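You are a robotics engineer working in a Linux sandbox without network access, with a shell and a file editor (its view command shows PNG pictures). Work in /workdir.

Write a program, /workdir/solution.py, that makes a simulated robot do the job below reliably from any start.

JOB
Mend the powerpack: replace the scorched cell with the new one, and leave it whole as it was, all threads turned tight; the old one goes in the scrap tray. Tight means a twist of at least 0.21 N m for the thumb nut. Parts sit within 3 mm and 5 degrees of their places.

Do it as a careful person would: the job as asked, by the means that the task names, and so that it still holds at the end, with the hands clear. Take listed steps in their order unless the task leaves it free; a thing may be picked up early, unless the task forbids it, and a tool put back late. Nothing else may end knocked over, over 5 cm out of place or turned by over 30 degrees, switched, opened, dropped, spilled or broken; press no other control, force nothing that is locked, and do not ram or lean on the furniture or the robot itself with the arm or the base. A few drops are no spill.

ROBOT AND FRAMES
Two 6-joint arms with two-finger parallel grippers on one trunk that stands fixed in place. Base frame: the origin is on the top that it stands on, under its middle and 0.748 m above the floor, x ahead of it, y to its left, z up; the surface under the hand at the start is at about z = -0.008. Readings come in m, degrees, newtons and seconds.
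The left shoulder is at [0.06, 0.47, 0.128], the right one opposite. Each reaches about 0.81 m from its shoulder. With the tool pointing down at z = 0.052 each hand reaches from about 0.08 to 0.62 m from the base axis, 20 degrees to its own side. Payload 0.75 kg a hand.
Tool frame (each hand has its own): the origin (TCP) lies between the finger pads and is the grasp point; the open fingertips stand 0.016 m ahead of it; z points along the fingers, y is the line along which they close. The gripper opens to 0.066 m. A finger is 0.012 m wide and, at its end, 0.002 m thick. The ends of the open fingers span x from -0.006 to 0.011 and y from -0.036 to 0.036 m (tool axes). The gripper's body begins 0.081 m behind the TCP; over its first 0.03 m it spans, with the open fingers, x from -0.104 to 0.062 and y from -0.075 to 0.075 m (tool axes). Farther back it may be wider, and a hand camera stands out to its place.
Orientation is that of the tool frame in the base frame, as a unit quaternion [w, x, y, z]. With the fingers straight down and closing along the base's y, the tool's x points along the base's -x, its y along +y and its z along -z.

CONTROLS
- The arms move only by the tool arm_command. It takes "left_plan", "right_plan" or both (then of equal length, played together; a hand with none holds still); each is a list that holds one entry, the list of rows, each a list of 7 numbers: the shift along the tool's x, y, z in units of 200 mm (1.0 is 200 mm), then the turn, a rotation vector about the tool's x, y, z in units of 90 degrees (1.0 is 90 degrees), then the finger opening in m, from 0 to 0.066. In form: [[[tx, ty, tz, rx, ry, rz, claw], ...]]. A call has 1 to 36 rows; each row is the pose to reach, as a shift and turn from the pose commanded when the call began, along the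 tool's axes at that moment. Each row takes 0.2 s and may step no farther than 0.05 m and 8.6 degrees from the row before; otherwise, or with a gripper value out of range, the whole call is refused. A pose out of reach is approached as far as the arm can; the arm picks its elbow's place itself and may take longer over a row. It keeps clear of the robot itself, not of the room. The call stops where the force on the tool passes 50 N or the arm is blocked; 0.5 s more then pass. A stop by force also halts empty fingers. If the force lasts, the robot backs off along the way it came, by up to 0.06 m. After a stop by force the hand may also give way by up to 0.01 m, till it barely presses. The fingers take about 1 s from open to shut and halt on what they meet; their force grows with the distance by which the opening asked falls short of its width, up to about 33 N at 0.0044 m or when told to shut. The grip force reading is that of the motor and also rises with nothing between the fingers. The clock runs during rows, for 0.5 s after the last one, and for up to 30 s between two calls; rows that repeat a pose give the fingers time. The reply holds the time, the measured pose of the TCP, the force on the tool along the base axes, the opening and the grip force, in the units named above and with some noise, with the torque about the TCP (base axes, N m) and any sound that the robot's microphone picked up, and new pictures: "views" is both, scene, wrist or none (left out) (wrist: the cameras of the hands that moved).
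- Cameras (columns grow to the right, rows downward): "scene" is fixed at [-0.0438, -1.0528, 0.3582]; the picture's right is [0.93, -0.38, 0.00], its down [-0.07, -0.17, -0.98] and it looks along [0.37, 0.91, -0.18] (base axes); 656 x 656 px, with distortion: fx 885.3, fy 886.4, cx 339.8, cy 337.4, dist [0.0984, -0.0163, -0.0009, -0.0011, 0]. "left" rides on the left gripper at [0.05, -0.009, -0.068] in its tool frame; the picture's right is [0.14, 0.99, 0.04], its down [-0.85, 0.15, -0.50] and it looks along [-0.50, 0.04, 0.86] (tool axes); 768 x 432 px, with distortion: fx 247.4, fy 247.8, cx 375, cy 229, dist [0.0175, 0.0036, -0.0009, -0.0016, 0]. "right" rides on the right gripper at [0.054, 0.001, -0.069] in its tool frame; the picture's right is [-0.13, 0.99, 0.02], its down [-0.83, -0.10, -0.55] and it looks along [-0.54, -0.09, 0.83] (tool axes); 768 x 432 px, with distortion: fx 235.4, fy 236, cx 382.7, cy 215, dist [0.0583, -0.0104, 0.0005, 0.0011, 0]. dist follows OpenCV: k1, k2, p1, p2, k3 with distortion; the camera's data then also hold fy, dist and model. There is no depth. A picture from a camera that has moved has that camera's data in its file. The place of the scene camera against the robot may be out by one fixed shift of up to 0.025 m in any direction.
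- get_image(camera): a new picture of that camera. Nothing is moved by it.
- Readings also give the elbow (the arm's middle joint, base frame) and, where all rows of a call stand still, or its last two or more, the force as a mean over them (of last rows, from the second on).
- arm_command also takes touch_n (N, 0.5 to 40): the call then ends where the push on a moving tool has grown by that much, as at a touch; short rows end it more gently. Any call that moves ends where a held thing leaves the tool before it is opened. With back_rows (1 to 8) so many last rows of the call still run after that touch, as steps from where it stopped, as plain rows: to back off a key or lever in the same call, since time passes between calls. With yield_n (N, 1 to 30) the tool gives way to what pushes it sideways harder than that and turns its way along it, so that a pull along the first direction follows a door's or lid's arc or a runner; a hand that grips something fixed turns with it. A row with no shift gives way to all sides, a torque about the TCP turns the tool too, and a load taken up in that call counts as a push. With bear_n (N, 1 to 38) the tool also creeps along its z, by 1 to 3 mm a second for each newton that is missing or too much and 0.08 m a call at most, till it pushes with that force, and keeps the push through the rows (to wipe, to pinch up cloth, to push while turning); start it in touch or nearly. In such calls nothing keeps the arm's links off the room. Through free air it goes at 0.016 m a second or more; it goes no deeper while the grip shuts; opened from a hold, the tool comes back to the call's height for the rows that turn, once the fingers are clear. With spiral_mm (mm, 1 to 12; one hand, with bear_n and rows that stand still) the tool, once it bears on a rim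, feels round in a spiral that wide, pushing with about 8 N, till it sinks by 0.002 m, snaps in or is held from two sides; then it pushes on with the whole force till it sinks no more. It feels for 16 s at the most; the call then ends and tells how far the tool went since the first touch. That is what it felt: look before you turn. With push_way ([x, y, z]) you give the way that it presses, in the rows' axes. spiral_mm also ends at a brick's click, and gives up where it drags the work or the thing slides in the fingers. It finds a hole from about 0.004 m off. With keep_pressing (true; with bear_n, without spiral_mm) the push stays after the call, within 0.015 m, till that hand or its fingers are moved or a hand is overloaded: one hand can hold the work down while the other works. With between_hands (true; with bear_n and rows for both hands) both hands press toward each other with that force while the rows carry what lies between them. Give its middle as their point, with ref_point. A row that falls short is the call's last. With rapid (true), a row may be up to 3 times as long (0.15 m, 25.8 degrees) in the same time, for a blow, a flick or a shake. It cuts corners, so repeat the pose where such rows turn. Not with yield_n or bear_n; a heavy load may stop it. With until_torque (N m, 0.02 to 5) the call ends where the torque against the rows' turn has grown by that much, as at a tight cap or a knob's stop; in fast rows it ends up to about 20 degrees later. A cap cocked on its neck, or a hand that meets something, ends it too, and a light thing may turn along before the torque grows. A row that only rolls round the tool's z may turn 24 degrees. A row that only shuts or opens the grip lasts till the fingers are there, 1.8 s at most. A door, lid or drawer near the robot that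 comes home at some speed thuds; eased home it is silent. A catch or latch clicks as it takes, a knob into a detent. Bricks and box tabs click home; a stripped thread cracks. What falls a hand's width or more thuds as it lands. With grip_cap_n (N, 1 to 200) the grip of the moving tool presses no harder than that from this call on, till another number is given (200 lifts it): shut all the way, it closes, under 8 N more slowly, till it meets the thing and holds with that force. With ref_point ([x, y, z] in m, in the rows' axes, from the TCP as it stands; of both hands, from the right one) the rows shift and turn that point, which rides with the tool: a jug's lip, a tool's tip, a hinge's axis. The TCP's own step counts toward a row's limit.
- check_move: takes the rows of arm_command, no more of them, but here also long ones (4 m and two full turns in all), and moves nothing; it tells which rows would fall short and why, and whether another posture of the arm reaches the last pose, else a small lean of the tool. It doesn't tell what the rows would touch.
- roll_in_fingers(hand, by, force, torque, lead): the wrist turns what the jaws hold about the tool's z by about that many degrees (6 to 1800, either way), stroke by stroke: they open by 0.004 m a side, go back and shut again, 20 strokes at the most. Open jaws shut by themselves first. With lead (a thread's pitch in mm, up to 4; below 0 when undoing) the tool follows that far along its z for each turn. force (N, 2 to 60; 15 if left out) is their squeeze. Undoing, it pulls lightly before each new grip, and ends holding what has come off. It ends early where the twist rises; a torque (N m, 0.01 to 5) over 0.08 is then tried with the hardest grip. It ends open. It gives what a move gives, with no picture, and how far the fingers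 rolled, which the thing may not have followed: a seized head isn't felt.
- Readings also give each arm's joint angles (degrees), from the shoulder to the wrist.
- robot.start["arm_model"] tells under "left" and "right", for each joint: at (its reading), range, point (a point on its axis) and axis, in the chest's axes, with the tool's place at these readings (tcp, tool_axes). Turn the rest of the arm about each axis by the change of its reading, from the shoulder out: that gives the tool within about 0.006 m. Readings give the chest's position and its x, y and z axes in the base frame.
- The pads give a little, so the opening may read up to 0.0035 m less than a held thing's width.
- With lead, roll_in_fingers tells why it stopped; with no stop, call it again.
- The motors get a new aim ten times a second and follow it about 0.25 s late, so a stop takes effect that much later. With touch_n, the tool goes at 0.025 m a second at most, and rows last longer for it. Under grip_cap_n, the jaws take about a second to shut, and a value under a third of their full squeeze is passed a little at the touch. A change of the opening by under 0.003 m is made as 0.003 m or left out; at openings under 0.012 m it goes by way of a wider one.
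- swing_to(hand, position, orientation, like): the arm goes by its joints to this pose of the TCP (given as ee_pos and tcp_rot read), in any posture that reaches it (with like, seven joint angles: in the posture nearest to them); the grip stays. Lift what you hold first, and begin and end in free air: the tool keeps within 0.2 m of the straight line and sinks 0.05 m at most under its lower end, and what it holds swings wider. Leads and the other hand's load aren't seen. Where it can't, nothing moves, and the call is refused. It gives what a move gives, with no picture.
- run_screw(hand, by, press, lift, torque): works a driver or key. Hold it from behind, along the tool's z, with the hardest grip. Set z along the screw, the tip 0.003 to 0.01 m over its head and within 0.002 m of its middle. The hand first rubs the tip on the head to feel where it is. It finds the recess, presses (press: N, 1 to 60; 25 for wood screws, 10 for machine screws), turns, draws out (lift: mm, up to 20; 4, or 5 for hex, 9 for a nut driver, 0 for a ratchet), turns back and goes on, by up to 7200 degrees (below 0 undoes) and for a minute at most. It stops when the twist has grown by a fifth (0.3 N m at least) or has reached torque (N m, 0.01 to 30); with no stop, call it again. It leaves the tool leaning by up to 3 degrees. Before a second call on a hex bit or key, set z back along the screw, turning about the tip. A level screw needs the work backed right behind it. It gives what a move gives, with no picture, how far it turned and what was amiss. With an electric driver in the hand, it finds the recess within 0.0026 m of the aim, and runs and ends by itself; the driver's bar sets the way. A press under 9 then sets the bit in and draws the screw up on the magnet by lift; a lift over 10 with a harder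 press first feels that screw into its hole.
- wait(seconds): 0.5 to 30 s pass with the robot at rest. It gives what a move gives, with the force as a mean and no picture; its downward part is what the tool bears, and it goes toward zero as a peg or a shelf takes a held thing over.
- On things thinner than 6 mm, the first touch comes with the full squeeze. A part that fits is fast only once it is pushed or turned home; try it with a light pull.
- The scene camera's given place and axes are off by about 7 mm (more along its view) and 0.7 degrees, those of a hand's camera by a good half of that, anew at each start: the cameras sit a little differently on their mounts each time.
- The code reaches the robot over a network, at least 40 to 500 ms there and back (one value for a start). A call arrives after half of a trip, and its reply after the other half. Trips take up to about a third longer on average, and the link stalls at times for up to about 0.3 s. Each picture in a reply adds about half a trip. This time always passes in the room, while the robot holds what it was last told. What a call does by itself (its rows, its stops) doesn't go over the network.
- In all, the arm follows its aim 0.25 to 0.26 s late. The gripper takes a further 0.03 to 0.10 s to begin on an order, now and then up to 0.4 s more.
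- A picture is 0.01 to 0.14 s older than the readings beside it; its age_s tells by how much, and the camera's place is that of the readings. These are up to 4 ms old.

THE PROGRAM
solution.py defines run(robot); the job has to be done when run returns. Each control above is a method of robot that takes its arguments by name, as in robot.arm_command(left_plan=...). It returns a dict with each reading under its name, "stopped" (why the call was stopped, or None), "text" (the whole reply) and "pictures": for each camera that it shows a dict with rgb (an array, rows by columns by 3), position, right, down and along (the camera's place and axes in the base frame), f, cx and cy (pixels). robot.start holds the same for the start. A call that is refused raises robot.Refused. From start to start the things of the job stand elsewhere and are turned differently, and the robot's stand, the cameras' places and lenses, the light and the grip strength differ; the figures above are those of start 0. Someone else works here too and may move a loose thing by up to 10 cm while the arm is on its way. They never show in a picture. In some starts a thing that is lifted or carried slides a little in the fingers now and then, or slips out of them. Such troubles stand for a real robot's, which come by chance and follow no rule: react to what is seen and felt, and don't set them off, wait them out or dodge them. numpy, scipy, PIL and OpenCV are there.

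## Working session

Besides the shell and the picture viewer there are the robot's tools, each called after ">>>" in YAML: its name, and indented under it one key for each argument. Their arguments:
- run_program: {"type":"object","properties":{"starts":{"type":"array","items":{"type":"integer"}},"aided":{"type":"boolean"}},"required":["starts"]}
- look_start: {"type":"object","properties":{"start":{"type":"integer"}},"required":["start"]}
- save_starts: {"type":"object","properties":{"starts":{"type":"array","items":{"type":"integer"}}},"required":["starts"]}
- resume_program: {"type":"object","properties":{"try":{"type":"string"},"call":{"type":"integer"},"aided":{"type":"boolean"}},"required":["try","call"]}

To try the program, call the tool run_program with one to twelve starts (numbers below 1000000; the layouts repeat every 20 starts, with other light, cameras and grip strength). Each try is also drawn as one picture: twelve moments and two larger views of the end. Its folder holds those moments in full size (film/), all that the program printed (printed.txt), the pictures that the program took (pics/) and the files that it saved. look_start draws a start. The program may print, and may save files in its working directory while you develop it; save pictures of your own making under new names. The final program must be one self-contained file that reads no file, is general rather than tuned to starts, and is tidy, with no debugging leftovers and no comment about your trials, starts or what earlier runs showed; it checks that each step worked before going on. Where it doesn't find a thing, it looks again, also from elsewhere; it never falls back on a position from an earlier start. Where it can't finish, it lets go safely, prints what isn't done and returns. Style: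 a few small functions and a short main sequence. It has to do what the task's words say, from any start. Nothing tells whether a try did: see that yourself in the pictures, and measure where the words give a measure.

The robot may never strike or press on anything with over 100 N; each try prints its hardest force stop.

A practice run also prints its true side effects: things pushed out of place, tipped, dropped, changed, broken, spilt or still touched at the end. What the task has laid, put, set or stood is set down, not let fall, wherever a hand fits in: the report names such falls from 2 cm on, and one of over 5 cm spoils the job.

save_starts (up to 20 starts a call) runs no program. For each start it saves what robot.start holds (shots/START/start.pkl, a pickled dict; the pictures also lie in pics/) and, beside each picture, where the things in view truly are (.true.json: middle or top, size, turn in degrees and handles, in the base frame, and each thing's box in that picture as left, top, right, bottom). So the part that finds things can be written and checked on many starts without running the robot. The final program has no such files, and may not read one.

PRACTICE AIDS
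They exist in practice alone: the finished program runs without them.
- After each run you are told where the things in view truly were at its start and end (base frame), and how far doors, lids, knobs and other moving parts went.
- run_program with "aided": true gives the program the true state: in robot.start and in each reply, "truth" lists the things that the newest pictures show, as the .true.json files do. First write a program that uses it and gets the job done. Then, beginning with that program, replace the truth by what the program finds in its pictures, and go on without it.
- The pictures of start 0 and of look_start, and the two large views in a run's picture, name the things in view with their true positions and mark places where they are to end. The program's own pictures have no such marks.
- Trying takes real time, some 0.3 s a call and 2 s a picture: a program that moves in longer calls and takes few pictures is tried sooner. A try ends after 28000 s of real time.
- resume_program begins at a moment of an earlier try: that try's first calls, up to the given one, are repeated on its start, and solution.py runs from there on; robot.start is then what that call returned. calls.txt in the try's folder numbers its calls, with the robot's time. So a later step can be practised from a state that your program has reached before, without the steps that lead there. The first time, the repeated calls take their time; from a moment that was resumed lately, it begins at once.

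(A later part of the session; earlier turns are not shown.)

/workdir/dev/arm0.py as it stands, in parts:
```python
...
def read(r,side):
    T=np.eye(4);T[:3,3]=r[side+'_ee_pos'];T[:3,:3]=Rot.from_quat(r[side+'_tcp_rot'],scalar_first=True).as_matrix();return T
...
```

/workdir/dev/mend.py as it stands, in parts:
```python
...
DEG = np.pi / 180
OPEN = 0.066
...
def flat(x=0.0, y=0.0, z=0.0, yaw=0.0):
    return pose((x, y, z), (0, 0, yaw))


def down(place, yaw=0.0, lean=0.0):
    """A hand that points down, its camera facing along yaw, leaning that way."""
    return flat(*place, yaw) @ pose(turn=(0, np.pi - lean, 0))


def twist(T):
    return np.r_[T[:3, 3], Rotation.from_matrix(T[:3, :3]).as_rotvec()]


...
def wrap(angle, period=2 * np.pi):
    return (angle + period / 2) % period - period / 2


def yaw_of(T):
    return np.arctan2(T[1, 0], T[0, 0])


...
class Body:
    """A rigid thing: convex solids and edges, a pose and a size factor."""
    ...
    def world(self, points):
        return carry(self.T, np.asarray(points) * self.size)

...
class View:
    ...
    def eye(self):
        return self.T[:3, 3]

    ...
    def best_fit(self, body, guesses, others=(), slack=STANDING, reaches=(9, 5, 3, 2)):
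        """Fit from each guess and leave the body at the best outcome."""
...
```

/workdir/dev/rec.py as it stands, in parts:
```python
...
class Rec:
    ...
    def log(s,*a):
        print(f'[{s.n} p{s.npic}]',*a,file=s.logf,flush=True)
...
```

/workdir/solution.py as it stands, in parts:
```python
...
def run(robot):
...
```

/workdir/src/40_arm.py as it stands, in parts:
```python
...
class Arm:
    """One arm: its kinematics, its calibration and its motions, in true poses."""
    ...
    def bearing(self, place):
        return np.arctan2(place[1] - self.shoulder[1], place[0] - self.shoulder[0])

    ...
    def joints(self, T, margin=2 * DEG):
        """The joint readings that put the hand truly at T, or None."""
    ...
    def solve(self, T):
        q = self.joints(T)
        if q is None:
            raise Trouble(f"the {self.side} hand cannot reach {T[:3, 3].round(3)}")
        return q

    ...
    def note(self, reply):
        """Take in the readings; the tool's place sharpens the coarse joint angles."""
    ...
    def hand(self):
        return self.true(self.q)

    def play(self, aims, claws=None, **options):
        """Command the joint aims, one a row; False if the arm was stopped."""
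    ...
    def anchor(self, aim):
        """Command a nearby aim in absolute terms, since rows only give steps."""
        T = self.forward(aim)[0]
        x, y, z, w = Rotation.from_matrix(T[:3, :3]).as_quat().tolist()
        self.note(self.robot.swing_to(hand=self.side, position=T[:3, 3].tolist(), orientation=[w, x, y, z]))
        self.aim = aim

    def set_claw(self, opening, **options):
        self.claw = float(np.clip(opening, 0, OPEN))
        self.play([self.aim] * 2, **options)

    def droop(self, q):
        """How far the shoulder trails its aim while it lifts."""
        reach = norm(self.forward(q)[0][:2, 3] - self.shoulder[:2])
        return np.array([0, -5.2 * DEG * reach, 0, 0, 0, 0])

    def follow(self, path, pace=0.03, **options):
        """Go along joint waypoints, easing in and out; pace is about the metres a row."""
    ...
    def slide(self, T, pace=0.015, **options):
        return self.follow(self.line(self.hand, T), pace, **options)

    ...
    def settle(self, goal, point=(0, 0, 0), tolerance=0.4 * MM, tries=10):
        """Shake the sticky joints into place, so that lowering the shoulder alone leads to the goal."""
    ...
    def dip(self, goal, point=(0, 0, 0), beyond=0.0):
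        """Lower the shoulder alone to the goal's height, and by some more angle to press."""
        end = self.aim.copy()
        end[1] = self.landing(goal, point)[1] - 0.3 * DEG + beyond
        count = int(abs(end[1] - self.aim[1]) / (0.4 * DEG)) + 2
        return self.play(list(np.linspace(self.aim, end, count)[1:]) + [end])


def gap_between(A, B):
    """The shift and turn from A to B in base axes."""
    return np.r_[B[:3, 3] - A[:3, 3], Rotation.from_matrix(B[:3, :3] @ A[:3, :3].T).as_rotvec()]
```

```bash
cd /workdir && cat src/30_vision.py src/40_arm.py
```

```text
# ---------------------------------------------------------------- vision

STANDING = np.array([20 * MM, 20 * MM, 3 * MM, 0.5 * DEG, 0.5 * DEG, 20 * DEG])
ANYHOW = np.array([20 * MM] * 3 + [6 * DEG] * 3)


class View:
    """One picture with its camera's pose and the bodies that block its sight."""

    def __init__(self, picture, T, blinds=()):
        self.picture, self.T, self.blinds = picture, T, list(blinds)
        self.rgb = cv2.GaussianBlur(picture["rgb"].astype(np.float32), (0, 0), 0.7)
        self.log = np.log(self.rgb + 30)
        self.dist = np.array(picture.get("dist", np.zeros(5)), float)
        self.focal = np.array([picture["f"], picture.get("fy", picture["f"])])
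        self.centre = np.array([picture["cx"], picture["cy"]])

    @property
    def eye(self):
        return self.T[:3, 3]

    def project(self, points):
        seen = (points - self.eye) @ self.T[:3, :3]
        depth = np.maximum(seen[..., 2], 1e-4)
        x, y = seen[..., 0] / depth, seen[..., 1] / depth
        k1, k2, p1, p2, _ = self.dist
        r = np.minimum(x * x + y * y, 3.5)
        grow = 1 + k1 * r + k2 * r * r + 2 * np.clip(p1 * y + p2 * x, -0.1, 0.1)
        return np.stack([x * grow + p2 * r, y * grow + p1 * r], -1) * self.focal + self.centre

    def ground(self, pixel, z):
        """Where the pixel's ray meets the height z."""
        ideal = cv2.undistortPoints(((pixel - self.centre) / self.focal).reshape(1, 1, 2), np.eye(3), self.dist)
        ray = self.T[:3, :3] @ np.r_[ideal.ravel(), 1]
        return self.eye + ray * (z - self.eye[2]) / min(ray[2], -1e-3)

    def shows(self, points, bodies=()):
        pixels = self.project(points)
        shown = ((pixels > 4) & (pixels < np.array(self.rgb.shape[1::-1]) - 5)).all(-1)
        for body in self.blinds + list(bodies):
            shown[shown] = ~body.hides(self.eye, points[shown])
        return shown

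    def edges_near(self, points, ways, reach):
        """For each model point: the normal, and the places and strengths of edges along it."""
        pixels = self.project(points)
        tangent = unit(self.project(points + 1e-4 * ways) - pixels)
        normal = tangent[:, ::-1] * (1, -1)
        steps = np.arange(-reach - 2, reach + 3.0)
        grid = pixels[:, None] + steps[:, None] * normal[:, None]
        profile = sum(sample(self.log, grid + k * tangent[:, None]) for k in (-1.5, 0, 1.5)) / 3
        slope = norm(profile[:, 2:] - profile[:, :-2], axis=2)
        a, b, c = slope[:, :-2], slope[:, 1:-1], slope[:, 2:]
        peak = (b > a) & (b >= c)
        offsets = steps[2:-2] + np.where(peak, (a - c) / np.minimum(a - 2 * b + c, -1e-6) / 2, 0)
        return normal, (pixels * normal).sum(1)[:, None] + offsets, peak * np.clip((b - 0.04) / 0.2, 0, 1)

    def fit(self, body, others=(), slack=STANDING, reaches=(9, 5, 3, 2)):
        """Draw the body's edges onto the picture's; returns the share of them that found support."""
        first, prior, weight = body.T, np.diag(slack ** -2.0), np.zeros(1)
        for reach in reaches:
            points, ways = body.outline(self.eye, 3 / self.focal[0])
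            shown = self.shows(body.world(points), [body, *others])
            if shown.sum() < 10:
                return 0.0
            points, ways = points[shown], ways[shown]
            normal, places, strengths = self.edges_near(body.world(points), ways @ body.T[:3, :3].T, reach)
            rows = np.arange(len(points))
            for spread in reach * np.array([0.6, 0.5, 0.4, 0.35]):
                nudged = body.world(points) + 1e-5 * np.r_[np.zeros((1, 3)), body.T[:3, :3].T][:, None]
                across = (self.project(nudged) * normal).sum(-1)
                slopes = (across[1:] - across[0]).T / 1e-5
                jacobian = np.c_[slopes, np.cross(points * body.size, slopes)] / (2 * spread)
                misses = (places - across[0][:, None]) / spread
                weights = strengths * np.exp(-misses ** 2 / 2)
                best = weights.argmax(1)
                miss, weight = misses[rows, best] / 2, weights[rows, best]
                step = np.linalg.solve(jacobian.T @ (jacobian * weight[:, None]) + prior,
                                       jacobian.T @ (weight * miss) - prior @ twist(inv(first) @ body.T))
                body.T = body.T @ pose(step[:3], step[3:])
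        return weight.sum() / (len(weight) + 4)

    def best_fit(self, body, guesses, others=(), slack=STANDING, reaches=(9, 5, 3, 2)):
        """Fit from each guess and leave the body at the best outcome."""
        outcomes = [(0.0, body.T)]
        for guess in guesses:
            body.T = guess
            outcomes.append((self.fit(body, others, slack, reaches), body.T))
        score, body.T = max(outcomes, key=lambda outcome: outcome[0])
        return score


def sample(image, pixels):
    pixels = np.clip(pixels, -9, 9999).astype(np.float32)
    return cv2.remap(image, pixels[..., 0], pixels[..., 1], cv2.INTER_LINEAR, borderMode=cv2.BORDER_REPLICATE)


def camera_pose(picture):
    axes = np.array([picture["right"], picture["down"], picture["along"]], float).T
    return pose(picture["position"], Rotation.from_matrix(axes).as_rotvec())


def around(T, spread):
    """The pose and four neighbours of it, as first guesses."""
    return [T] + [T @ flat(x * spread, y * spread) for x, y in product(ENDS, ENDS)]


# ---------------------------------------------------------------- arms

JOINTS = [0, 1, 3, 4, 5, 6]
SHAKE = np.array([0.7, 0.0, -1.2, 1.2, 1.5, 1.4]) * DEG


class Arm:
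    """One arm: its kinematics, its calibration and its motions, in true poses."""

    def __init__(self, robot, side, start):
        self.robot, self.side = robot, side
        model, chest = start["arm_model"][side], np.array(start["chest position"])
        self.zero = np.radians(model["at"])[JOINTS]
        self.limits = np.radians(model["range"])[JOINTS]
        self.points = np.array(model["point"])[JOINTS] + chest
        self.axes = unit(np.array(model["axis"])[JOINTS])
        self.tool = pose(model["tcp"] + chest, Rotation.from_matrix(np.array(model["tool_axes"]).T).as_rotvec())
        self.points[5], self.axes[5] = self.tool[:3, 3], self.tool[:3, 2] * np.sign(self.axes[5] @ self.tool[:3, 2])
        self.shoulder = self.points[1]
        self.inward = -np.sign(self.shoulder[1])
        self.errors = np.zeros(15)
        self.mount = inv(self.read_pose(start)) @ camera_pose(start["pictures"][side])
        self.claw, self.load, self.grip = OPEN, None, None
        self.note(start)
        self.aim = self.q

    def forward(self, q):
        """The tool's pose as the motors read it, and its Jacobian."""
        T, axes, points = np.eye(4), [], []
        for axis, point, angle in zip(self.axes, self.points, q - self.zero):
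            axes.append(T[:3, :3] @ axis)
            points.append(carry(T, point))
            hinge = pose(turn=axis * angle)
            hinge[:3, 3] = point - hinge[:3, :3] @ point
            T = T @ hinge
        T = T @ self.tool
        return T, np.c_[np.cross(axes, T[:3, 3] - points), axes].T

    def true(self, q):
        return pose(self.errors[6:9]) @ self.forward(q + self.errors[:6])[0]

    def camera(self, q):
        return self.true(q) @ pose(self.errors[9:12], self.errors[12:15]) @ self.mount

    def bearing(self, place):
        return np.arctan2(place[1] - self.shoulder[1], place[0] - self.shoulder[0])

    def out(self, turn, radius, z):
        """The place at that radius from the shoulder, turned from ahead toward the other arm."""
        return np.r_[self.shoulder[:2] + radius * np.array([np.cos(turn), self.inward * np.sin(turn)]), z]

    def joints(self, T, margin=2 * DEG):
        """The joint readings that put the hand truly at T, or None."""
        goal, bearing = pose(-self.errors[6:9]) @ T, self.bearing(T[:3, 3])
        roll = wrap(bearing - np.arctan2(-T[0, 1], T[1, 1]))
        q = np.array([self.inward * bearing, 0.3, 1.2, 0, 1.5, self.inward * roll])
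        for _ in range(16):
            now, jacobian = self.forward(q)
            miss = gap_between(now, goal)
            if np.abs(miss).max() < 1e-5:
                q -= self.errors[:6]
                return q if (np.abs(q - self.limits.mean(1)) < np.ptp(self.limits, axis=1) / 2 - margin).all() else None
            step = np.linalg.solve(jacobian.T @ jacobian + 1e-7 * np.eye(6), jacobian.T @ miss)
            q += step * min(1, 0.6 / np.abs(step).max())
        return None

    def solve(self, T):
        q = self.joints(T)
        if q is None:
            raise Trouble(f"the {self.side} hand cannot reach {T[:3, 3].round(3)}")
        return q

    def read_pose(self, reply):
        w, x, y, z = reply[self.side + "_tcp_rot"]
        return pose(reply[self.side + "_ee_pos"], Rotation.from_quat([x, y, z, w]).as_rotvec())

    def note(self, reply):
        """Take in the readings; the tool's place sharpens the coarse joint angles."""
        q = np.radians(reply[self.side + "_joint angles"])[JOINTS]
        now, jacobian = self.forward(q)
        trust = np.repeat([10.0, 1.2], 3)
        self.q = q + np.linalg.lstsq(np.r_[jacobian * trust[:, None], np.eye(6)],
                                     np.r_[gap_between(now, self.read_pose(reply)) * trust, np.zeros(6)], rcond=None)[0]
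        self.reply, self.gap = reply, reply[self.side + "_finger_gap"]

    @property
    def hand(self):
        return self.true(self.q)

    def play(self, aims, claws=None, **options):
        """Command the joint aims, one a row; False if the arm was stopped."""
        claws = np.clip(claws or [self.claw] * len(aims), 0, OPEN).tolist()
        self.claw = claws[-1]
        for first in range(0, len(aims), 36):
            batch, origin = aims[first:first + 36], inv(self.forward(self.aim)[0])
            steps = [twist(origin @ self.forward(q)[0]) / np.repeat([0.2, np.pi / 2], 3) for q in batch]
            plan = [[step.tolist() + [claw] for step, claw in zip(steps, claws[first:])]]
            self.note(self.robot.arm_command(**{self.side + "_plan": plan}, **options))
            self.aim = batch[-1]
            if self.reply["stopped"]:
                self.aim = self.q
                return False
        return True

    def anchor(self, aim):
        """Command a nearby aim in absolute terms, since rows only give steps."""
        T = self.forward(aim)[0]
        x, y, z, w = Rotation.from_matrix(T[:3, :3]).as_quat().tolist()
        self.note(self.robot.swing_to(hand=self.side, position=T[:3, 3].tolist(), orientation=[w, x, y, z]))
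        self.aim = aim

    def set_claw(self, opening, **options):
        self.claw = float(np.clip(opening, 0, OPEN))
        self.play([self.aim] * 2, **options)

    def droop(self, q):
        """How far the shoulder trails its aim while it lifts."""
        reach = norm(self.forward(q)[0][:2, 3] - self.shoulder[:2])
        return np.array([0, -5.2 * DEG * reach, 0, 0, 0, 0])

    def follow(self, path, pace=0.03, **options):
        """Go along joint waypoints, easing in and out; pace is about the metres a row."""
        path = np.array([self.q, *path])
        marks = np.r_[0, np.cumsum(norm(np.diff(path, axis=0) * (0.5, 0.45, 0.3, 0.3, 0.3, 0.25), axis=1) + 1e-9)]
        speeds = []
        while sum(speeds) < marks[-1]:
            speeds.insert(len(speeds) // 2, min(pace, 0.003 * (len(speeds) + 1)))
        along = np.cumsum(speeds) / sum(speeds) * marks[-1]
        lead, last, aims = self.aim - self.q, self.q, []
        for q in np.array([np.interp(along, marks, column) for column in path.T]).T:
            wanted = self.droop(q) if q[1] < last[1] else np.zeros(6)
            lead = lead + (wanted - lead) * np.r_[0.5, min(0.7, abs(q[1] - last[1]) / (0.4 * DEG)), [0.5] * 4]
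            aims.append(q + lead)
            last = q
        return self.play(aims + aims[-1:], **options)

    def line(self, A, B):
        count = int(norm(A[:3, 3] - B[:3, 3]) / 0.02) + 1
        return [self.solve(between(A, B, k / count)) for k in range(1, count + 1)]

    def slide(self, T, pace=0.015, **options):
        return self.follow(self.line(self.hand, T), pace, **options)

    def look(self):
        picture = self.robot.get_image(camera=self.side)["pictures"][self.side]
        view = View(picture, self.camera(self.q), [Body("fingers", self.hand, pieces=fingers(self.gap)[0])])
        view.q, view.gap = self.q, self.gap
        return view

    def landing(self, goal, point):
        """The joints at which the shoulder alone brings the hand's point to its goal's height."""
        q = self.q.copy()
        for _ in range(3):
            now = carry(self.true(q), point)
            q[1] += (now[2] - carry(goal, point)[2]) / norm(now[:2] - self.shoulder[:2])
        return q

    def settle(self, goal, point=(0, 0, 0), tolerance=0.4 * MM, tries=10):
        """Shake the sticky joints into place, so that lowering the shoulder alone leads to the goal."""
        target, bias = self.solve(goal), np.zeros(6)
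        for attempt in range(tries):
            q = self.landing(goal, point)
            now, jacobian = self.true(q), self.forward(q + self.errors[:6])[1]
            jacobian[:3] += np.cross(jacobian[3:].T, now[:3, :3] @ point).T
            miss = gap_between(now @ pose(point), goal @ pose(point))
            if norm(miss[3:5]) > 0.9 * DEG and attempt < tries - 4 or norm(miss[:2]) > 3 * MM:
                wanted, moving = target, SHAKE != 0
            else:
                wanted = q + np.r_[0, 0, 0, np.linalg.solve(jacobian[[0, 1, 5], 3:], miss[[0, 1, 5]])]
                moving = np.abs(wanted - q) * (0, 0, 0, 0.2, 0.2, 0.1) > tolerance
            if not moving.any():
                return True
            middle = np.where(moving, wanted + bias, self.aim)
            self.play([middle + moving * SHAKE * (-1) ** k * (1 - k / 9) for k in range(10)])
            bias += moving * 0.3 * (wanted - self.q)
        return False

    def dip(self, goal, point=(0, 0, 0), beyond=0.0):
        """Lower the shoulder alone to the goal's height, and by some more angle to press."""
        end = self.aim.copy()
        end[1] = self.landing(goal, point)[1] - 0.3 * DEG + beyond
        count = int(abs(end[1] - self.aim[1]) / (0.4 * DEG)) + 2
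        return self.play(list(np.linspace(self.aim, end, count)[1:]) + [end])


def gap_between(A, B):
    """The shift and turn from A to B in base axes."""
    return np.r_[B[:3, 3] - A[:3, 3], Rotation.from_matrix(B[:3, :3] @ A[:3, :3].T).as_rotvec()]
```

```bash
cd /workdir && cat solution.py && cat runs/008_start0/solution.py && cat dev/rec.py dev/show.py dev/build.sh dev/common.py
```

```text
import sys; sys.path.insert(0,'/workdir/dev')
from mend import *
from rec import *
def moved(pieces,T):
    out=[]
    for pl,e in pieces:
        e=e.copy();e[:,:3]=carry(T,e[:,:3]);e[:,3:6]=carry(T,e[:,3:6])
        out.append((None if pl is None else np.c_[pl[:,:3],pl[:,3]+pl[:,:3]@T[:3,3]],e))
    return out
PACK=SHAPES['base'][:1]+moved(SHAPES['hood'][:1],flat(z=.01))+moved(SHAPES['handle'],flat(z=.109))+[prism(ring(14.1,88*e),117.5,134.5) for e in ENDS]+[mark(ring(3,88*e),134.5) for e in ENDS]
def calib(a,pack,obs,W0):
    sig=np.r_[np.array([2,1,1.5,3,3,3])*DEG,[3*MM]*3,[1.5*MM]*3,[.3*DEG]*3,[.001]*3,.01,.003]
    def res(x):
        a.errors=x[:15];W=flat(*x[15:18])@W0@flat(yaw=x[18]);s=np.exp(x[19]);R=[]
        for q,M,su in obs:
            M=M.copy();M[:3,3]*=s/su
            R.append(twist(flat(z=-.1)@inv(W)@a.camera(q)@M@flat(z=.1)))
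        pack.T,pack.size=W,s
        return np.array(R)
    x=least_squares(lambda x:np.r_[(res(x)/np.repeat([.5*MM,.25*DEG],3)).ravel(),x/sig],np.zeros(20),x_scale=sig).x
    return res(x),x
def run(robot):
    R=Rec(robot);log=R.log
    st,err,mount,pack=pickle.load(open('/workdir/runs/008_start0/state.pkl','rb'))
    a=Arm(R,'left',st);a.errors=err;a.mount=mount;a.note(R.start);a.anchor(a.q)
    be=a.bearing(pack.T[:3,3])
    def tr(*n): return [(t['name'],t['centre'],t['yaw'],t['tilt']) for t in R.last['truth'] if any(k in t['name'] for k in n)]
    for e,spot in((-1,(.36,.42)),(1,(.36,.5))):
        nut=Body('nut',pack.T@flat(.088*e,0,.117),pack.size)
        p=nut.world((0,0,.02));be=a.bearing(p)+155*DEG
        a.claw=.036
        a.follow([a.solve(down(p+(0,0,.05),be))]);v=a.look()
        s=v.best_fit(nut,[nut.T@flat(yaw=k*15*DEG) for k in range(3)]);log('nut',s,twist(nut.T))
        be-=10*DEG
        G=down(nut.world((0,0,.019)),be+wrap(yaw_of(nut.T)+22.5*DEG-be,45*DEG)+45*DEG)
        a.follow([a.solve(flat(z=.04)@G)])
        a.slide(flat(z=.025)@G);log(a.settle(G),gap_between(G,a.hand));a.dip(G);log('dip',gap_between(G,a.hand),a.q/DEG)
        start=a.aim.copy();start[1]=a.q[1];r6=np.eye(6)[5]*-a.inward;span=315*DEG if abs(start[5]+r6[5]*315*DEG)<170*DEG else 270*DEG
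        for k in range(18):
            z=a.hand[2,3];start[1]=a.q[1]
            mid=start+a.droop(a.q)*.55;pull=start+a.droop(a.q)*1.5
            t0=time.time()
            a.play([mid,mid,pull]+[pull+r6*x for x in np.linspace(0,span,15)[1:]]+[pull+r6*span],[a.claw]+[0]*17)
            log(k,'rose',round((a.hand[2,3]-z)*1000,1),'gap',a.gap,a.reply['left_wrist_force'],a.reply['left_wrist_torque'],(a.aim-a.q)/DEG)
            if a.hand[2,3]-z>.004:break
            mid[1]=a.q[1]+a.droop(a.q)[1]*.55
            a.play([mid+r6*span]*3+[mid+r6*x for x in np.linspace(span,0,15)[1:]],[0,0]+[.036]*15)
            v=a.look();s=v.best_fit(nut,[nut.T@flat(yaw=k*15*DEG) for k in range(3)]);log('   ',round(s,2),twist(inv(a.hand)@nut.T)[:3]*1000,nut.T[2,3].round(4),tr('nut','base'),round(time.time()-t0,1))
        a.slide(flat(z=.04)@a.hand);a.look();log(tr('nut'))
        G=down((*spot,pack.T[2,3]+.019),a.bearing(spot));a.follow([a.solve(flat(z=.15)@G)]);a.slide(flat(z=.015)@G);a.dip(G,beyond=1*DEG);log(gap_between(G,a.hand));a.set_claw(.04);a.slide(flat(z=.16)@G);a.look();log(tr('nut'))
import sys; sys.path.insert(0,'/workdir/dev')
from mend import *
from rec import *
def moved(pieces,T):
    out=[]
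    for pl,e in pieces:
        e=e.copy();e[:,:3]=carry(T,e[:,:3]);e[:,3:6]=carry(T,e[:,3:6])
        out.append((None if pl is None else np.c_[pl[:,:3],pl[:,3]+pl[:,:3]@T[:3,3]],e))
    return out
PACK=SHAPES['base'][:1]+moved(SHAPES['hood'][:1],flat(z=.01))+moved(SHAPES['handle'],flat(z=.109))+[prism(ring(14.1,88*e),117.5,134.5) for e in ENDS]+[mark(ring(3,88*e),134.5) for e in ENDS]
def calib(a,pack,obs,W0):
    sig=np.r_[np.array([2,1,1.5,3,3,3])*DEG,[3*MM]*3,[1.5*MM]*3,[.3*DEG]*3,[.001]*3,.01,.003]
    def res(x):
        a.errors=x[:15];W=flat(*x[15:18])@W0@flat(yaw=x[18]);s=np.exp(x[19]);R=[]
        for q,M,su in obs:
            M=M.copy();M[:3,3]*=s/su
            R.append(twist(flat(z=-.1)@inv(W)@a.camera(q)@M@flat(z=.1)))
        pack.T,pack.size=W,s
        return np.array(R)
    x=least_squares(lambda x:np.r_[(res(x)/np.repeat([.5*MM,.25*DEG],3)).ravel(),x/sig],np.zeros(20),x_scale=sig).x
    return res(x),x
def run(robot):
    R=Rec(robot);log=R.log
    a,b=Arm(R,'left',R.start),Arm(R,'right',R.start)
    tb=R.start['truth'][0];W0=flat(*tb['centre'][:2],tb['foot_top_z'][0],tb['yaw']*DEG)
    pack=Body('pack',W0,1.,PACK)
    a.anchor(a.q);b.anchor(b.q)
    b.follow([b.solve(down(b.out(0,.25,.3)))])
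    v=a.look();f=Body('f',a.hand,pieces=fingers(a.gap)[1]);v.blinds=[]
    s=v.best_fit(f,around(a.hand,3*MM),slack=np.repeat([2.5*MM,.25*DEG],3));log('fingers',s,twist(inv(a.hand)@f.T))
    a.mount=inv(f.T)@v.T
    c=pack.world((0,0,.09));obs=[];be=a.bearing(c)
    for yaw,lean,d in((0,0,.26),(60,10,.24),(90,-10,.22),(30,-15,.2),(0,20,.3),(-40,15,.22),(-80,-5,.24),(-20,-10,.19)):
        G=down((0,0,0),be+yaw*DEG,lean*DEG);G[:3,3]=c-G[:3,:3]@(np.array([.05,0,-.07])+d*np.array([-.25,0,.97]))
        q=a.joints(G)
        if q is None:continue
        a.follow([q]);v=a.look()
        s=v.best_fit(pack,around(pack.T,10*MM),slack=ANYHOW,reaches=(14,9,5,3,2))
        obs.append((a.q,inv(v.T)@pack.T,pack.size));r,x=calib(a,pack,obs,W0)
        log('view',s,gap_between(G,a.hand),r[-1])
    log(r.std(0),x[:6]/DEG,x[6:])
    pickle.dump((R.start,a.errors,a.mount,pack),open('state.pkl','wb'))
    for e,spot in((-1,(.36,.42)),):
        nut=Body('nut',pack.T@flat(.088*e,0,.117),pack.size)
        p=nut.world((0,0,.02))
        a.follow([a.solve(down(p+(0,0,.05),be))]);v=a.look()
        s=v.best_fit(nut,[nut.T@flat(yaw=k*15*DEG) for k in range(3)]);log('nut',s,twist(nut.T))
        G=down(nut.world((0,0,.019)),be+wrap(yaw_of(nut.T)+22.5*DEG-be,45*DEG))
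        a.claw=.04;a.slide(flat(z=.025)@G);log(a.settle(G),gap_between(G,a.hand));a.dip(G);log('dip',gap_between(G,a.hand))
        v=a.look();log(v.fit(nut),twist(inv(a.hand)@nut.T))
        for k in range(4):
            r=R.roll_in_fingers(hand='left',by=-720,lead=-1.,force=20);a.note(r);log(r['text']);v=a.look();log([t for t in R.last['truth'] if 'nut' in t['name'] or 'base' in t['name']])
            if a.gap<.029:break
"""dev only: records calls and replies"""
import pickle, numpy as np, time
np.set_printoptions(precision=4,suppress=True,linewidth=200)
class Rec:
    def __init__(s,robot):
        s.r=robot;s.start=robot.start;s.Refused=robot.Refused;s.n=0;s.npic=0;s.f=open('calls.pkl','wb');s.truth={};s.logf=open('log.txt','w');s.last=robot.start;s.t=0
    def log(s,*a):
        print(f'[{s.n} p{s.npic}]',*a,file=s.logf,flush=True)
    def __getattr__(s,name):
        def call(**k):
            s.n+=1
            try: r=getattr(s.r,name)(**k)
            except s.Refused as e:
                s.log('REFUSED',name,e);raise
            if r.get('pictures'):s.npic+=1
            s.last=r;s.t=r.get('time_s',s.t)
            pickle.dump((s.n,s.npic,name,k,{a:b for a,b in r.items() if a!='pictures'}),s.f);s.f.flush()
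            extra=[l for l in r['text'].split('\n') if not l.startswith(('left_','right_','chest','time_s','left joints','right joints','taken'))]
            if r.get('stopped') or (extra and name!='check_move'):s.log(name,'STOP' if r.get('stopped') else '',' | '.join(extra) or r.get('stopped'))
            return r
        return call
import sys,glob,cv2,numpy as np
# show.py run n n n ...  -> /tmp/a.png
run=glob.glob(f'/workdir/runs/{sys.argv[1]}*')[0];ims=[]
for n in sys.argv[2:]:
    if n[0]=='f':f=glob.glob(f'{run}/film/{int(n[1:]):02d}_*.png')[0]
    else:
        f=glob.glob(f'{run}/dbg/{int(n):03d}.jpg') or sorted(glob.glob(f'{run}/pics/*.png'),key=lambda s:int(s.split('/')[-1].split('_')[0]))[int(n)+2:];f=f[0]
    im=cv2.imread(f)
    k=min(768/im.shape[1],432/im.shape[0]);im=cv2.resize(im,None,fx=k,fy=k,interpolation=cv2.INTER_AREA)
    if f.endswith('png'):im=(255*(im/255.)**.75).astype('uint8')
    o=np.zeros((432,768,3),'uint8');o[:im.shape[0],:im.shape[1]]=im
    cv2.putText(o,n,(5,425),0,.7,(0,255,255),2);ims.append(o)
if len(ims)%2:ims.append(ims[0]*0)
cv2.imwrite('/tmp/a.png',np.vstack([np.hstack(ims[k:k+2]) for k in range(0,len(ims),2)]))
cd /workdir && cat src/*.py > dev/mend.py
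import json,pickle,numpy as np,cv2
from scipy.spatial.transform import Rotation as Rot
from scipy.optimize import least_squares
np.set_printoptions(precision=4,suppress=True,linewidth=170)
def camT(p):
    T=np.eye(4);R=np.array([p['right'],p['down'],p['along']],float).T
    u,_,v=np.linalg.svd(R);T[:3,:3]=u@v;T[:3,3]=p['position'];return T
def proj(p,T,X):
    X=np.asarray(X,float).reshape(-1,3)
    c=(X-T[:3,3])@T[:3,:3];x=c[:,0]/c[:,2];y=c[:,1]/c[:,2]
    k1,k2,p1,p2,k3=p['dist'];r=x*x+y*y;g=1+k1*r+k2*r*r+k3*r**3
    return np.c_[p['f']*(x*g+2*p1*x*y+p2*(r+2*x*x))+p['cx'],p['fy']*(y*g+p1*(r+2*y*y)+2*p2*x*y)+p['cy']]
def loadpic(path):
    p=json.load(open(path+'.json'));p['rgb']=cv2.imread(path+'.png')[:,:,::-1].copy();return p
def things(i):
    T={}
    for c in ('scene','left','right'):
        for t in json.load(open(f'/workdir/shots/{i}/pics/000_{c}.true.json'))['things']:
            T[(t['name'],tuple(t.get('centre',t.get('top'))))]=t
    return list(T.values())
def boxpts(t):
    s=np.array(t['size'])/2
    P=np.array([[a,b,c] for a in(-1,1) for b in(-1,1) for c in(-1,1)])*s
    return Rot.from_euler('z',t['yaw'],degrees=True).apply(P)+t['centre']
def drawbox(im,p,T,t,col=(255,0,255),k=1):
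    P=boxpts(t)
    for a in range(8):
        for b in range(a):
            if bin(a^b).count('1')==1:
                L=np.linspace(P[a],P[b],10)
                if (((L-T[:3,3])@T[:3,2])<0.02).any(): continue
                cv2.polylines(im,[np.int32((proj(p,T,L)+.5)*k*16-8)],False,col,1,cv2.LINE_AA,4)
```

```bash
cd /workdir && cat runs/009_start0/log.txt | cut -c1-330 | head -40; ls runs/009_start0 runs/009_start0/film; cat runs/009_start0/calls.txt | tail -20
```

```text
[3 p1] nut 0.7301858409316391 [ 0.3424  0.2072  0.1088  0.0039  0.0037 -0.5846]
[8 p1] True [ 0.0002 -0.0002  0.0056 -0.0142 -0.0167  0.0001]
[9 p1] dip [ 0.     -0.0002  0.0029 -0.0095 -0.012   0.    ] [  43.0802    8.2924   98.4012   -1.7952   74.8167 -148.6668]
[10 p1] 0 rose 0.8 gap 0.0258 [8.9, -8.9, -6.1] [0.45, -0.28, -0.04] [-0.1882 -2.8286 -0.4227  0.36    0.1272  0.2572]
[12 p2]     0.48 [ 0.039   0.2445 21.8768] 0.1098 [('powerpack base', [0.36, 0.121, 0.056], -78.0, 0), ('thumb nut', [0.341, 0.207, 0.118], -123.0, 0), ('thumb nut', [0.378, 0.035, 0.117], -78.0, 0)] 15.3
[13 p2] 1 rose 0.9 gap 0.0258 [8.9, -8.1, -3.8] [0.76, -0.09, -0.07] [-0.0969 -2.8565 -0.3913  0.3353 -0.169   0.4345]
[15 p3]     0.49 [-0.7889 -0.7201 22.1553] 0.1107 [('powerpack base', [0.36, 0.122, 0.056], -77.0, 0), ('thumb nut', [0.341, 0.207, 0.119], -168.0, 0), ('thumb nut', [0.379, 0.036, 0.117], -77.0, 0)] 14.5
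[16 p3] 2 rose 1.0 gap 0.0258 [8.7, -9.5, -7.0] [0.55, -0.2, -0.09] [-0.0916 -2.8292 -0.4161  0.2943  0.018   0.6771]
[18 p4]     0.51 [-1.0831 -0.6247 22.4991] 0.1116 [('powerpack base', [0.36, 0.122, 0.056], -78.0, 0), ('thumb nut', [0.341, 0.208, 0.12], 146.0, 0), ('thumb nut', [0.378, 0.036, 0.117], -78.0, 0)] 15.3
[19 p4] 3 rose 0.9 gap 0.0258 [8.7, -9.3, -4.2] [0.49, -0.08, -0.08] [-0.1122 -2.802  -0.4804  0.3398 -0.0079  0.2937]
[21 p5]     0.51 [-1.0746 -1.5734 22.9043] 0.1124 [('powerpack base', [0.359, 0.122, 0.056], -78.0, 0), ('thumb nut', [0.34, 0.208, 0.121], 102.0, 0), ('thumb nut', [0.378, 0.036, 0.117], -78.0, 0)] 13.2
[22 p5] 4 rose 1.0 gap 0.0258 [8.2, -8.2, -2.6] [0.55, -0.08, -0.01] [-0.1646 -2.8071 -0.4961  0.3813  0.0026  0.3498]
[24 p6]     0.52 [-0.9235 -1.6396 23.3464] 0.1132 [('powerpack base', [0.359, 0.122, 0.056], -78.0, 0), ('thumb nut', [0.34, 0.208, 0.121], 57.0, 0), ('thumb nut', [0.378, 0.036, 0.117], -78.0, 0)] 13.3
[25 p6] 5 rose 1.1 gap 0.0258 [8.6, -7.4, -2.2] [0.59, -0.14, -0.04] [ 0.0004 -2.8071 -0.5097  0.3103  0.1325  0.2339]
[27 p7]     0.47 [-0.0974 -1.8947 23.7489] 0.1142 [('powerpack base', [0.359, 0.122, 0.056], -78.0, 0), ('thumb nut', [0.341, 0.208, 0.122], 11.0, 0), ('thumb nut', [0.378, 0.036, 0.117], -78.0, 0)] 12.2
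[28 p7] 6 rose 5.5 gap 0.026 [3.1, -3.4, -1.7] [0.3, 0.18, -0.03] [ 0.1668 -2.1817 -0.4857 -0.0677 -0.2093  0.3836]
[30 p8] [('thumb nut', [0.339, 0.21, 0.164], -34.0, 4), ('thumb nut', [0.378, 0.036, 0.117], -78.0, 0)]
[33 p8] [-0.0024 -0.0001  0.0059  0.0044  0.0286 -0.003 ]
[36 p9] [('thumb nut', [0.354, 0.42, 0.0], -168.0, 0), ('thumb nut', [0.378, 0.036, 0.117], -78.0, 0)]
[39 p10] nut 0.6536923658184501 [ 0.3783  0.036   0.1093  0.0035  0.0041 -1.3693]
runs/009_start0:
calls.pkl
calls.txt
film
film.png
log.txt
pics
printed.txt
solution.py

runs/009_start0/film:
00_0s.png
01_17s.png
02_26s.png
03_47s.png
04_62s.png
05_70s.png
06_88s.png
07_97s.png
08_114s.png
09_132s.png
10_140s.png
11_154s.png
38 101.0 s arm_command
39 101.1 s get_image
40 105.6 s arm_command
41 109.9 s arm_command
42 110.0 s get_image
43 114.4 s arm_command
44 118.7 s arm_command
45 118.8 s get_image
46 123.3 s arm_command
47 125.3 s arm_command
48 125.4 s get_image
49 132.5 s arm_command
50 136.3 s arm_command
51 139.1 s arm_command
52 140.3 s arm_command
53 144.5 s arm_command
54 144.6 s get_image
55 152.4 s arm_command
56 153.7 s arm_command
57 153.8 s get_image
```

View /workdir/start0/pics/000_scene.png

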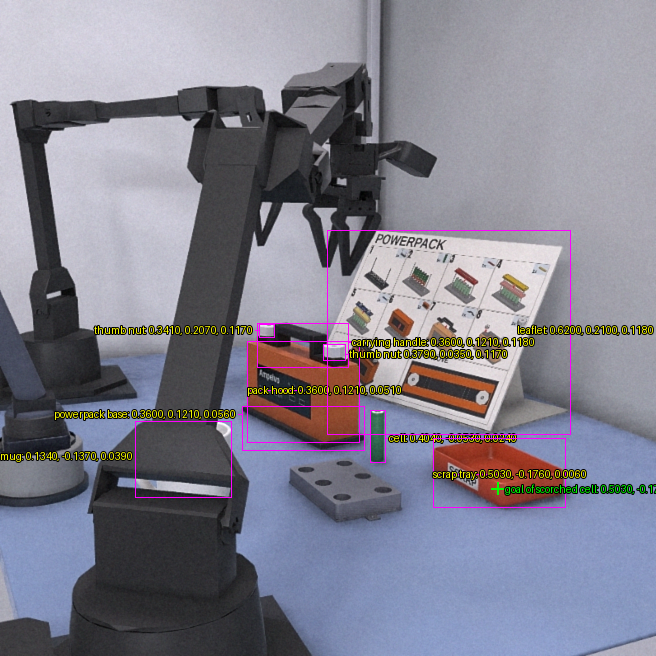

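View /workdir/start0/pics/000_left.png

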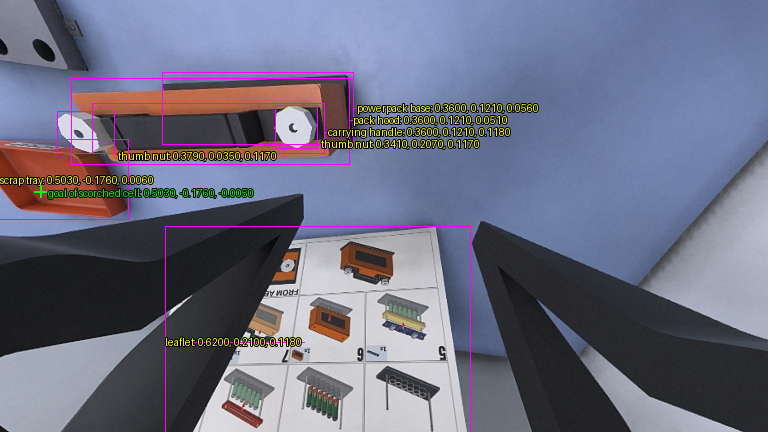

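View /workdir/start0/pics/000_right.png

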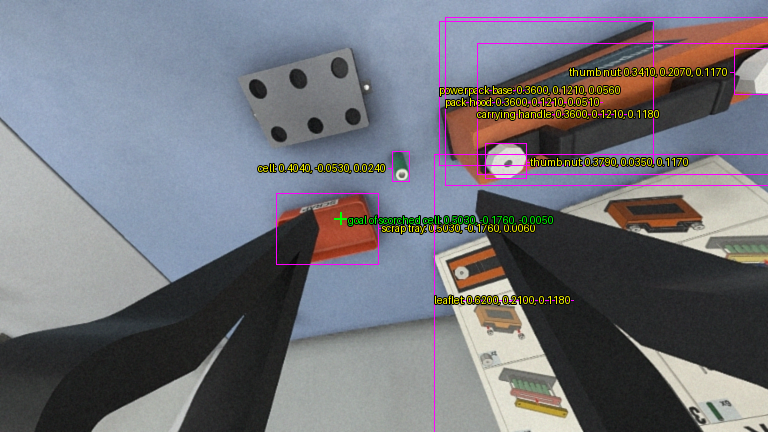

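```bash
cd /workdir && python3 - <<'E'
s=open('src/40_arm.py').read()
s=s.replace("""        target, bias = self.solve(goal), np.zeros(6)
""","""        target, bias, poised = self.solve(goal), np.zeros(6), self.q + 0.55 * self.droop(self.q)
""").replace("""            middle = np.where(moving, wanted + bias, self.aim)
""","""            middle = np.where(moving, wanted + bias, self.aim)
            middle[1] = poised[1]
""")
open('src/40_arm.py','w').write(s)
s=open('solution.py').read()
i=s.index('def run(robot):')
s=s[:i]+'''def run(robot):
    R=Rec(robot);log=R.log
    st,err,mount,pack=pickle.load(open('/workdir/runs/008_start0/state.pkl','rb'))
    a=Arm(R,'left',st);a.errors=err;a.mount=mount;a.note(R.wait(seconds=.5));a.claw=.036;a.anchor(a.q)
    views=[]
    def look():
        v=a.look();views.append((R.npic,v.picture,v.T,a.hand,a.gap,R.last['truth']));pickle.dump(views,open('views.pkl','wb'));return v
    def tr(*n): return [(t['name'],t['centre'],t['yaw'],t['tilt']) for t in R.last['truth'] if any(k in t['name'] for k in n)]
    for e,spot in((1,(.41,.42)),):
        nut=Body('nut',pack.T@flat(.088*e,0,.117),pack.size)
        p=nut.world((0,0,.02));be=a.bearing(p)+140*DEG
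        v=look()
        s=v.best_fit(nut,[nut.T@flat(yaw=k*15*DEG) for k in range(3)]);log('nut',s,twist(nut.T))
        G=down(nut.world((0,0,.017)),be+wrap(yaw_of(nut.T)+22.5*DEG-be,45*DEG))
        a.follow([a.solve(flat(z=.04)@G)])
        a.slide(flat(z=.025)@G);log(gap_between(G,a.hand),a.settle(G),gap_between(G,a.hand));a.dip(G);log('dip',gap_between(G,a.hand),a.q/DEG)
        start=a.aim.copy();start[1]=a.q[1];r6=np.eye(6)[5]*-a.inward;span=315*DEG if abs(start[5]+r6[5]*315*DEG)<170*DEG else 270*DEG
        for k in range(18):
            z=a.hand[2,3];start[1]=a.q[1]
            mid=start+a.droop(a.q)*.55;pull=start+a.droop(a.q)*1.5
            a.play([mid,mid,pull]+[pull+r6*x for x in np.linspace(0,span,15)[1:]]+[pull+r6*span],[a.claw]+[0]*17)
            log(k,'rose',round((a.hand[2,3]-z)*1000,1),'gap',a.gap,(a.aim-a.q)/DEG)
            if a.hand[2,3]-z>.004:break
            mid[1]=a.q[1]+a.droop(a.q)[1]*.55
            a.play([mid+r6*span]*3+[mid+r6*x for x in np.linspace(span,0,15)[1:]],[0,0]+[.036]*15)
        a.slide(flat(z=.04)@a.hand);look();log(tr('nut'))
        G=down((*spot,pack.T[2,3]+.019),a.bearing(spot));a.follow([a.solve(flat(z=.17)@G)]);a.slide(flat(z=.015)@G);a.dip(G,beyond=1*DEG);log(gap_between(G,a.hand));a.set_claw(.04);a.slide(flat(z=.2)@G);look();log(tr('nut'))
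    y0=yaw_of(pack.T);y0=a.bearing(pack.T[:3,3])+wrap(y0-a.bearing(pack.T[:3,3]),np.pi)
    def tour(z):
        c=pack.world((0,0,z));be=a.bearing(c)
        for yaw,lean,d in((0,0,.24),(90,10,.22),(90,-15,.22),(-90,-15,.22),(-90,20,.22)):
            G=down((0,0,0),y0+yaw*DEG,lean*DEG);G[:3,3]=c-G[:3,:3]@(np.array([.05,0,-.07])+d*np.array([-.25,0,.97]))
            q=a.joints(G)
            if q is None:continue
            a.claw=OPEN;a.follow([q]);look()
        log(R.last['truth'])
    for name,z,op,lift,spot in(('handle',.141,.045,.05,(.36,.50)),('hood',.100,.066,.145,(.36,.58))):
        G=down(pack.world((0,0,z)),y0);a.claw=op
        a.follow([a.solve(flat(z=.07)@G)]);look()
        a.slide(flat(z=.035)@G);log(name,gap_between(G,a.hand),a.settle(G),gap_between(G,a.hand));a.dip(G);log('dip',gap_between(G,a.hand));look()
        a.set_claw(0);log('gap',a.gap,gap_between(G,a.hand));look()
        a.slide(flat(z=lift)@a.hand,pace=.008);log('lifted',a.gap,gap_between(G,a.hand));look();log(tr(name,'base'))
        P=down((*spot,G[2,3]-(.109 if name=='handle' else .01)),0)
        H=P.copy();H[2,3]=a.hand[2,3];a.follow([a.solve(H)]);a.slide(flat(z=.015)@P);a.dip(P,beyond=1*DEG);log(gap_between(P,a.hand));look();a.set_claw(op);a.slide(flat(z=.21-P[2,3])@P);look();log(tr(name))
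        tour(.1 if name=='handle' else .08)
'''
open('solution.py','w').write(s)
E
sh dev/build.sh
```

```text
(no output)
```

>>> resume_program:
  try: "009_start0"
  call: 57
  aided: true

```text
start 0: the program crashed; ended at 175 s after 11 calls; force stops 0; side effects: none; picture: runs/010_start0/film.png
truly, at the start (base frame, m): powerpack base middle [0.36, 0.121, 0.056], turned -78.0 degrees; cell middle [0.404, -0.053, 0.024], turned 66.0 degrees; pack hood middle [0.36, 0.121, 0.051], turned -78.0 degrees; carrying handle middle [0.36, 0.121, 0.118], turned -78.0 degrees; thumb nut middle [0.341, 0.207, 0.117], turned -78.0 degrees; thumb nut middle [0.379, 0.035, 0.117], turned -78.0 degrees; pack scrap top [0.503, -0.176, -0.005], turned -84.0 degrees; mug middle [0.134, -0.137, 0.039], turned 141.0 degrees; scrap tray middle [0.503, -0.176, 0.006], turned -84.0 degrees; leaflet middle [0.62, 0.21, 0.118], turned -72.0 degrees
truly, at the end (base frame, m): powerpack base middle [0.368, 0.123, 0.056], turned -73.0 degrees; cell middle [0.404, -0.053, 0.024], turned 66.0 degrees; pack hood middle [0.369, 0.123, 0.051], turned -73.0 degrees; carrying handle middle [0.367, 0.123, 0.118], turned -73.0 degrees; thumb nut middle [0.354, 0.419, 0.0], turned -167.0 degrees; thumb nut middle [0.394, 0.038, 0.118], turned 119.0 degrees; pack scrap top [0.503, -0.176, -0.005], turned -84.0 degrees; scrap tray middle [0.503, -0.176, 0.006], turned -84.0 degrees; leaflet middle [0.62, 0.21, 0.118], turned -72.0 degrees; mug middle [0.134, -0.137, 0.039], turned 141.0 degrees
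Traceback (most recent call last):
  File "solution.py", line 47, in run
    a.slide(flat(z=.04)@a.hand);look();log(tr('nut'))
    ~~~~~~~^^^^^^^^^^^^^^^^^^^^
  File "/workdir/dev/mend.py", line 426, in slide
    return self.follow(self.line(self.hand, T), pace, **options)
                       ~~~~~~~~~^^^^^^^^^^^^^^
  File "/workdir/dev/mend.py", line 423, in line
    return [self.solve(between(A, B, k / count)) for k in range(1, count + 1)]
            ~~~~~~~~~~^^^^^^^^^^^^^^^^^^^^^^^^^^
  File "/workdir/dev/mend.py", line 354, in solve
    raise Trouble(f"the {self.side} hand cannot reach {T[:3, 3].round(3)}")
mend.Trouble: the left hand cannot reach [0.377 0.035 0.215]
```

```bash
cd /workdir && cat runs/010_start0/log.txt | cut -c1-330 | head -40; python3 - <<'E'
import pickle
st=pickle.load(open('/workdir/shots/0/start.pkl','rb'))
print(st['arm_model']['left'])
f=open('/workdir/runs/010_start0/calls.pkl','rb')
while 1:
    try:n,p,name,k,r=pickle.load(f)
    except EOFError:break
    if name!='get_image':print(n,name,r['left_ee_pos'],r['left_joint angles'],r['left_wrist_force'],r['left_wrist_torque'],r['left_finger_gap'])
E
python3 dev/show.py 010 1 f8 f10 f11
```

```text
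[3 p1] nut 0.6382454185587275 [ 0.3781  0.0359  0.1095  0.0033  0.0046 -1.3699]
[7 p1] [ 0.0008  0.0004  0.0252  0.0048 -0.0008  0.005 ] True [ 0.      0.0003 -0.002   0.0001  0.0005  0.0005]
[8 p1] dip [-0.0008  0.0015 -0.0019  0.0064  0.004   0.0003] [ 53.7134  41.9026  45.7297  -1.7545  95.1826 131.9702]
[9 p1] arm_command  left hand out of reach, approached as far as the arm can: row 6 (row 6: joint 6 at its end (1 is at the shoulder); short by 0.001 m and 14.0 degrees)
[9 p1] 0 rose 1.8 gap 0.0258 [ -0.0484  -4.1719  -0.3682  -0.1996  -0.0843 226.9853]
[11 p1] arm_command  left hand out of reach, approached as far as the arm can: row 3 (row 3: the arm is stretched; short by 0.007 m and 1.0 degrees)
[11 p1] 1 rose 72.5 gap 0.0 [ -1.483  -17.3563  30.1064   3.5923 -20.996  496.8467]
{'at': [31.7, -3.18, 0.01, 88.8, -0.02, 95.04, 31.63], 'range': [[-175.0, 175.0], [-104.0, 70.0], [0.0, 0.0], [2.0, 178.0], [-175.0, 175.0], [-105.0, 126.0], [-175.0, 175.0]], 'point': [[0.06, 0.47, -0.048], [0.06, 0.47, 0.0], [0.06, 0.47, 0.0], [0.0964, 0.4475, 0.3029], [0.2661, 0.3427, 0.3182], [0.3509, 0.2903, 0.3258], [0.3499, 0.2909, 0.2211]], 'axis': [[0.0, 0.0, -1.0], [0.5255, 0.8508, 0.0], [0.0, 0.0, 0.0], [0.5255, 0.8508, 0.0], [-0.8483, 0.524, -0.0764], [0.5255, 0.8508, 0.0003], [0.0096, -0.0063, 0.9999]], 'slides': [False, False, False, False, False, False, False], 'tcp': [0.3491, 0.2915, 0.1261], 'tool_axes': [[-1.0, 0.0004, 0.0088], [0.0005, 1.0, 0.0063], [-0.0088, 0.0063, -0.9999]]}
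1 wait [0.3839, 0.0403, 0.1723] [53.5, 47.5, 0.0, 26.0, -1.6, 109.6, 153.8] [-12.8, 18.0, -7.4] [-0.26, -0.14, -0.03] 0.0358
2 swing_to [0.3841, 0.0404, 0.1679] [53.5, 47.9, 0.0, 26.3, -1.6, 109.5, 153.9] [-7.5, 9.4, -2.2] [-0.21, -0.17, 0.01] 0.0358
4 arm_command [0.3829, 0.0426, 0.166] [53.6, 43.9, 0.0, 34.1, -1.9, 104.5, 132.3] [16.8, -20.9, 6.2] [0.18, 0.25, 0.02] 0.0358
5 arm_command [0.3829, 0.0414, 0.1517] [53.7, 43.3, 0.0, 38.0, -1.9, 101.2, 132.2] [14.9, -21.2, 5.4] [0.2, 0.15, 0.03] 0.0358
6 arm_command [0.3789, 0.0404, 0.1248] [54.0, 41.9, 0.0, 45.7, -1.5, 95.0, 132.1] [0.4, -2.7, 10.5] [-0.17, -0.25, 0.06] 0.0352
7 arm_command [0.3822, 0.0414, 0.1245] [53.7, 41.9, 0.0, 45.7, -1.7, 94.7, 132.0] [-6.1, 7.9, -1.5] [-0.22, -0.11, 0.02] 0.0358
8 arm_command [0.3814, 0.0425, 0.1247] [53.7, 41.9, 0.0, 45.7, -1.7, 95.1, 132.0] [-12.5, 17.2, -5.5] [-0.24, -0.11, 0.03] 0.0358
9 arm_command [0.3814, 0.0417, 0.1264] [53.7, 41.9, 0.0, 45.4, -1.6, 95.3, 174.9] [10.3, -16.9, -6.0] [-0.1, -0.06, -0.08] 0.0258
10 arm_command [0.3817, 0.0421, 0.1282] [52.9, 37.0, 0.0, 53.7, 0.5, 87.2, -95.0] [4.4, -8.3, 3.4] [0.14, 0.27, 0.04] 0.0362
11 arm_command [0.3801, 0.0399, 0.2017] [55.1, 50.2, 0.0, 14.9, -5.4, 116.2, -94.9] [-6.2, 7.6, -2.0] [-0.21, -0.11, -0.05] 0.0Traceback (most recent call last):
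  File "/workdir/dev/show.py", line 7, in <module>
    f=glob.glob(f'{run}/dbg/{int(n):03d}.jpg') or sorted(glob.glob(f'{run}/pics/*.png'),key=lambda s:int(s.split('/')[-1].split('_')[0]))[int(n)+2:];f=f[0]
                                                                                                                                                       ~^^^
IndexError: list index out of range
```

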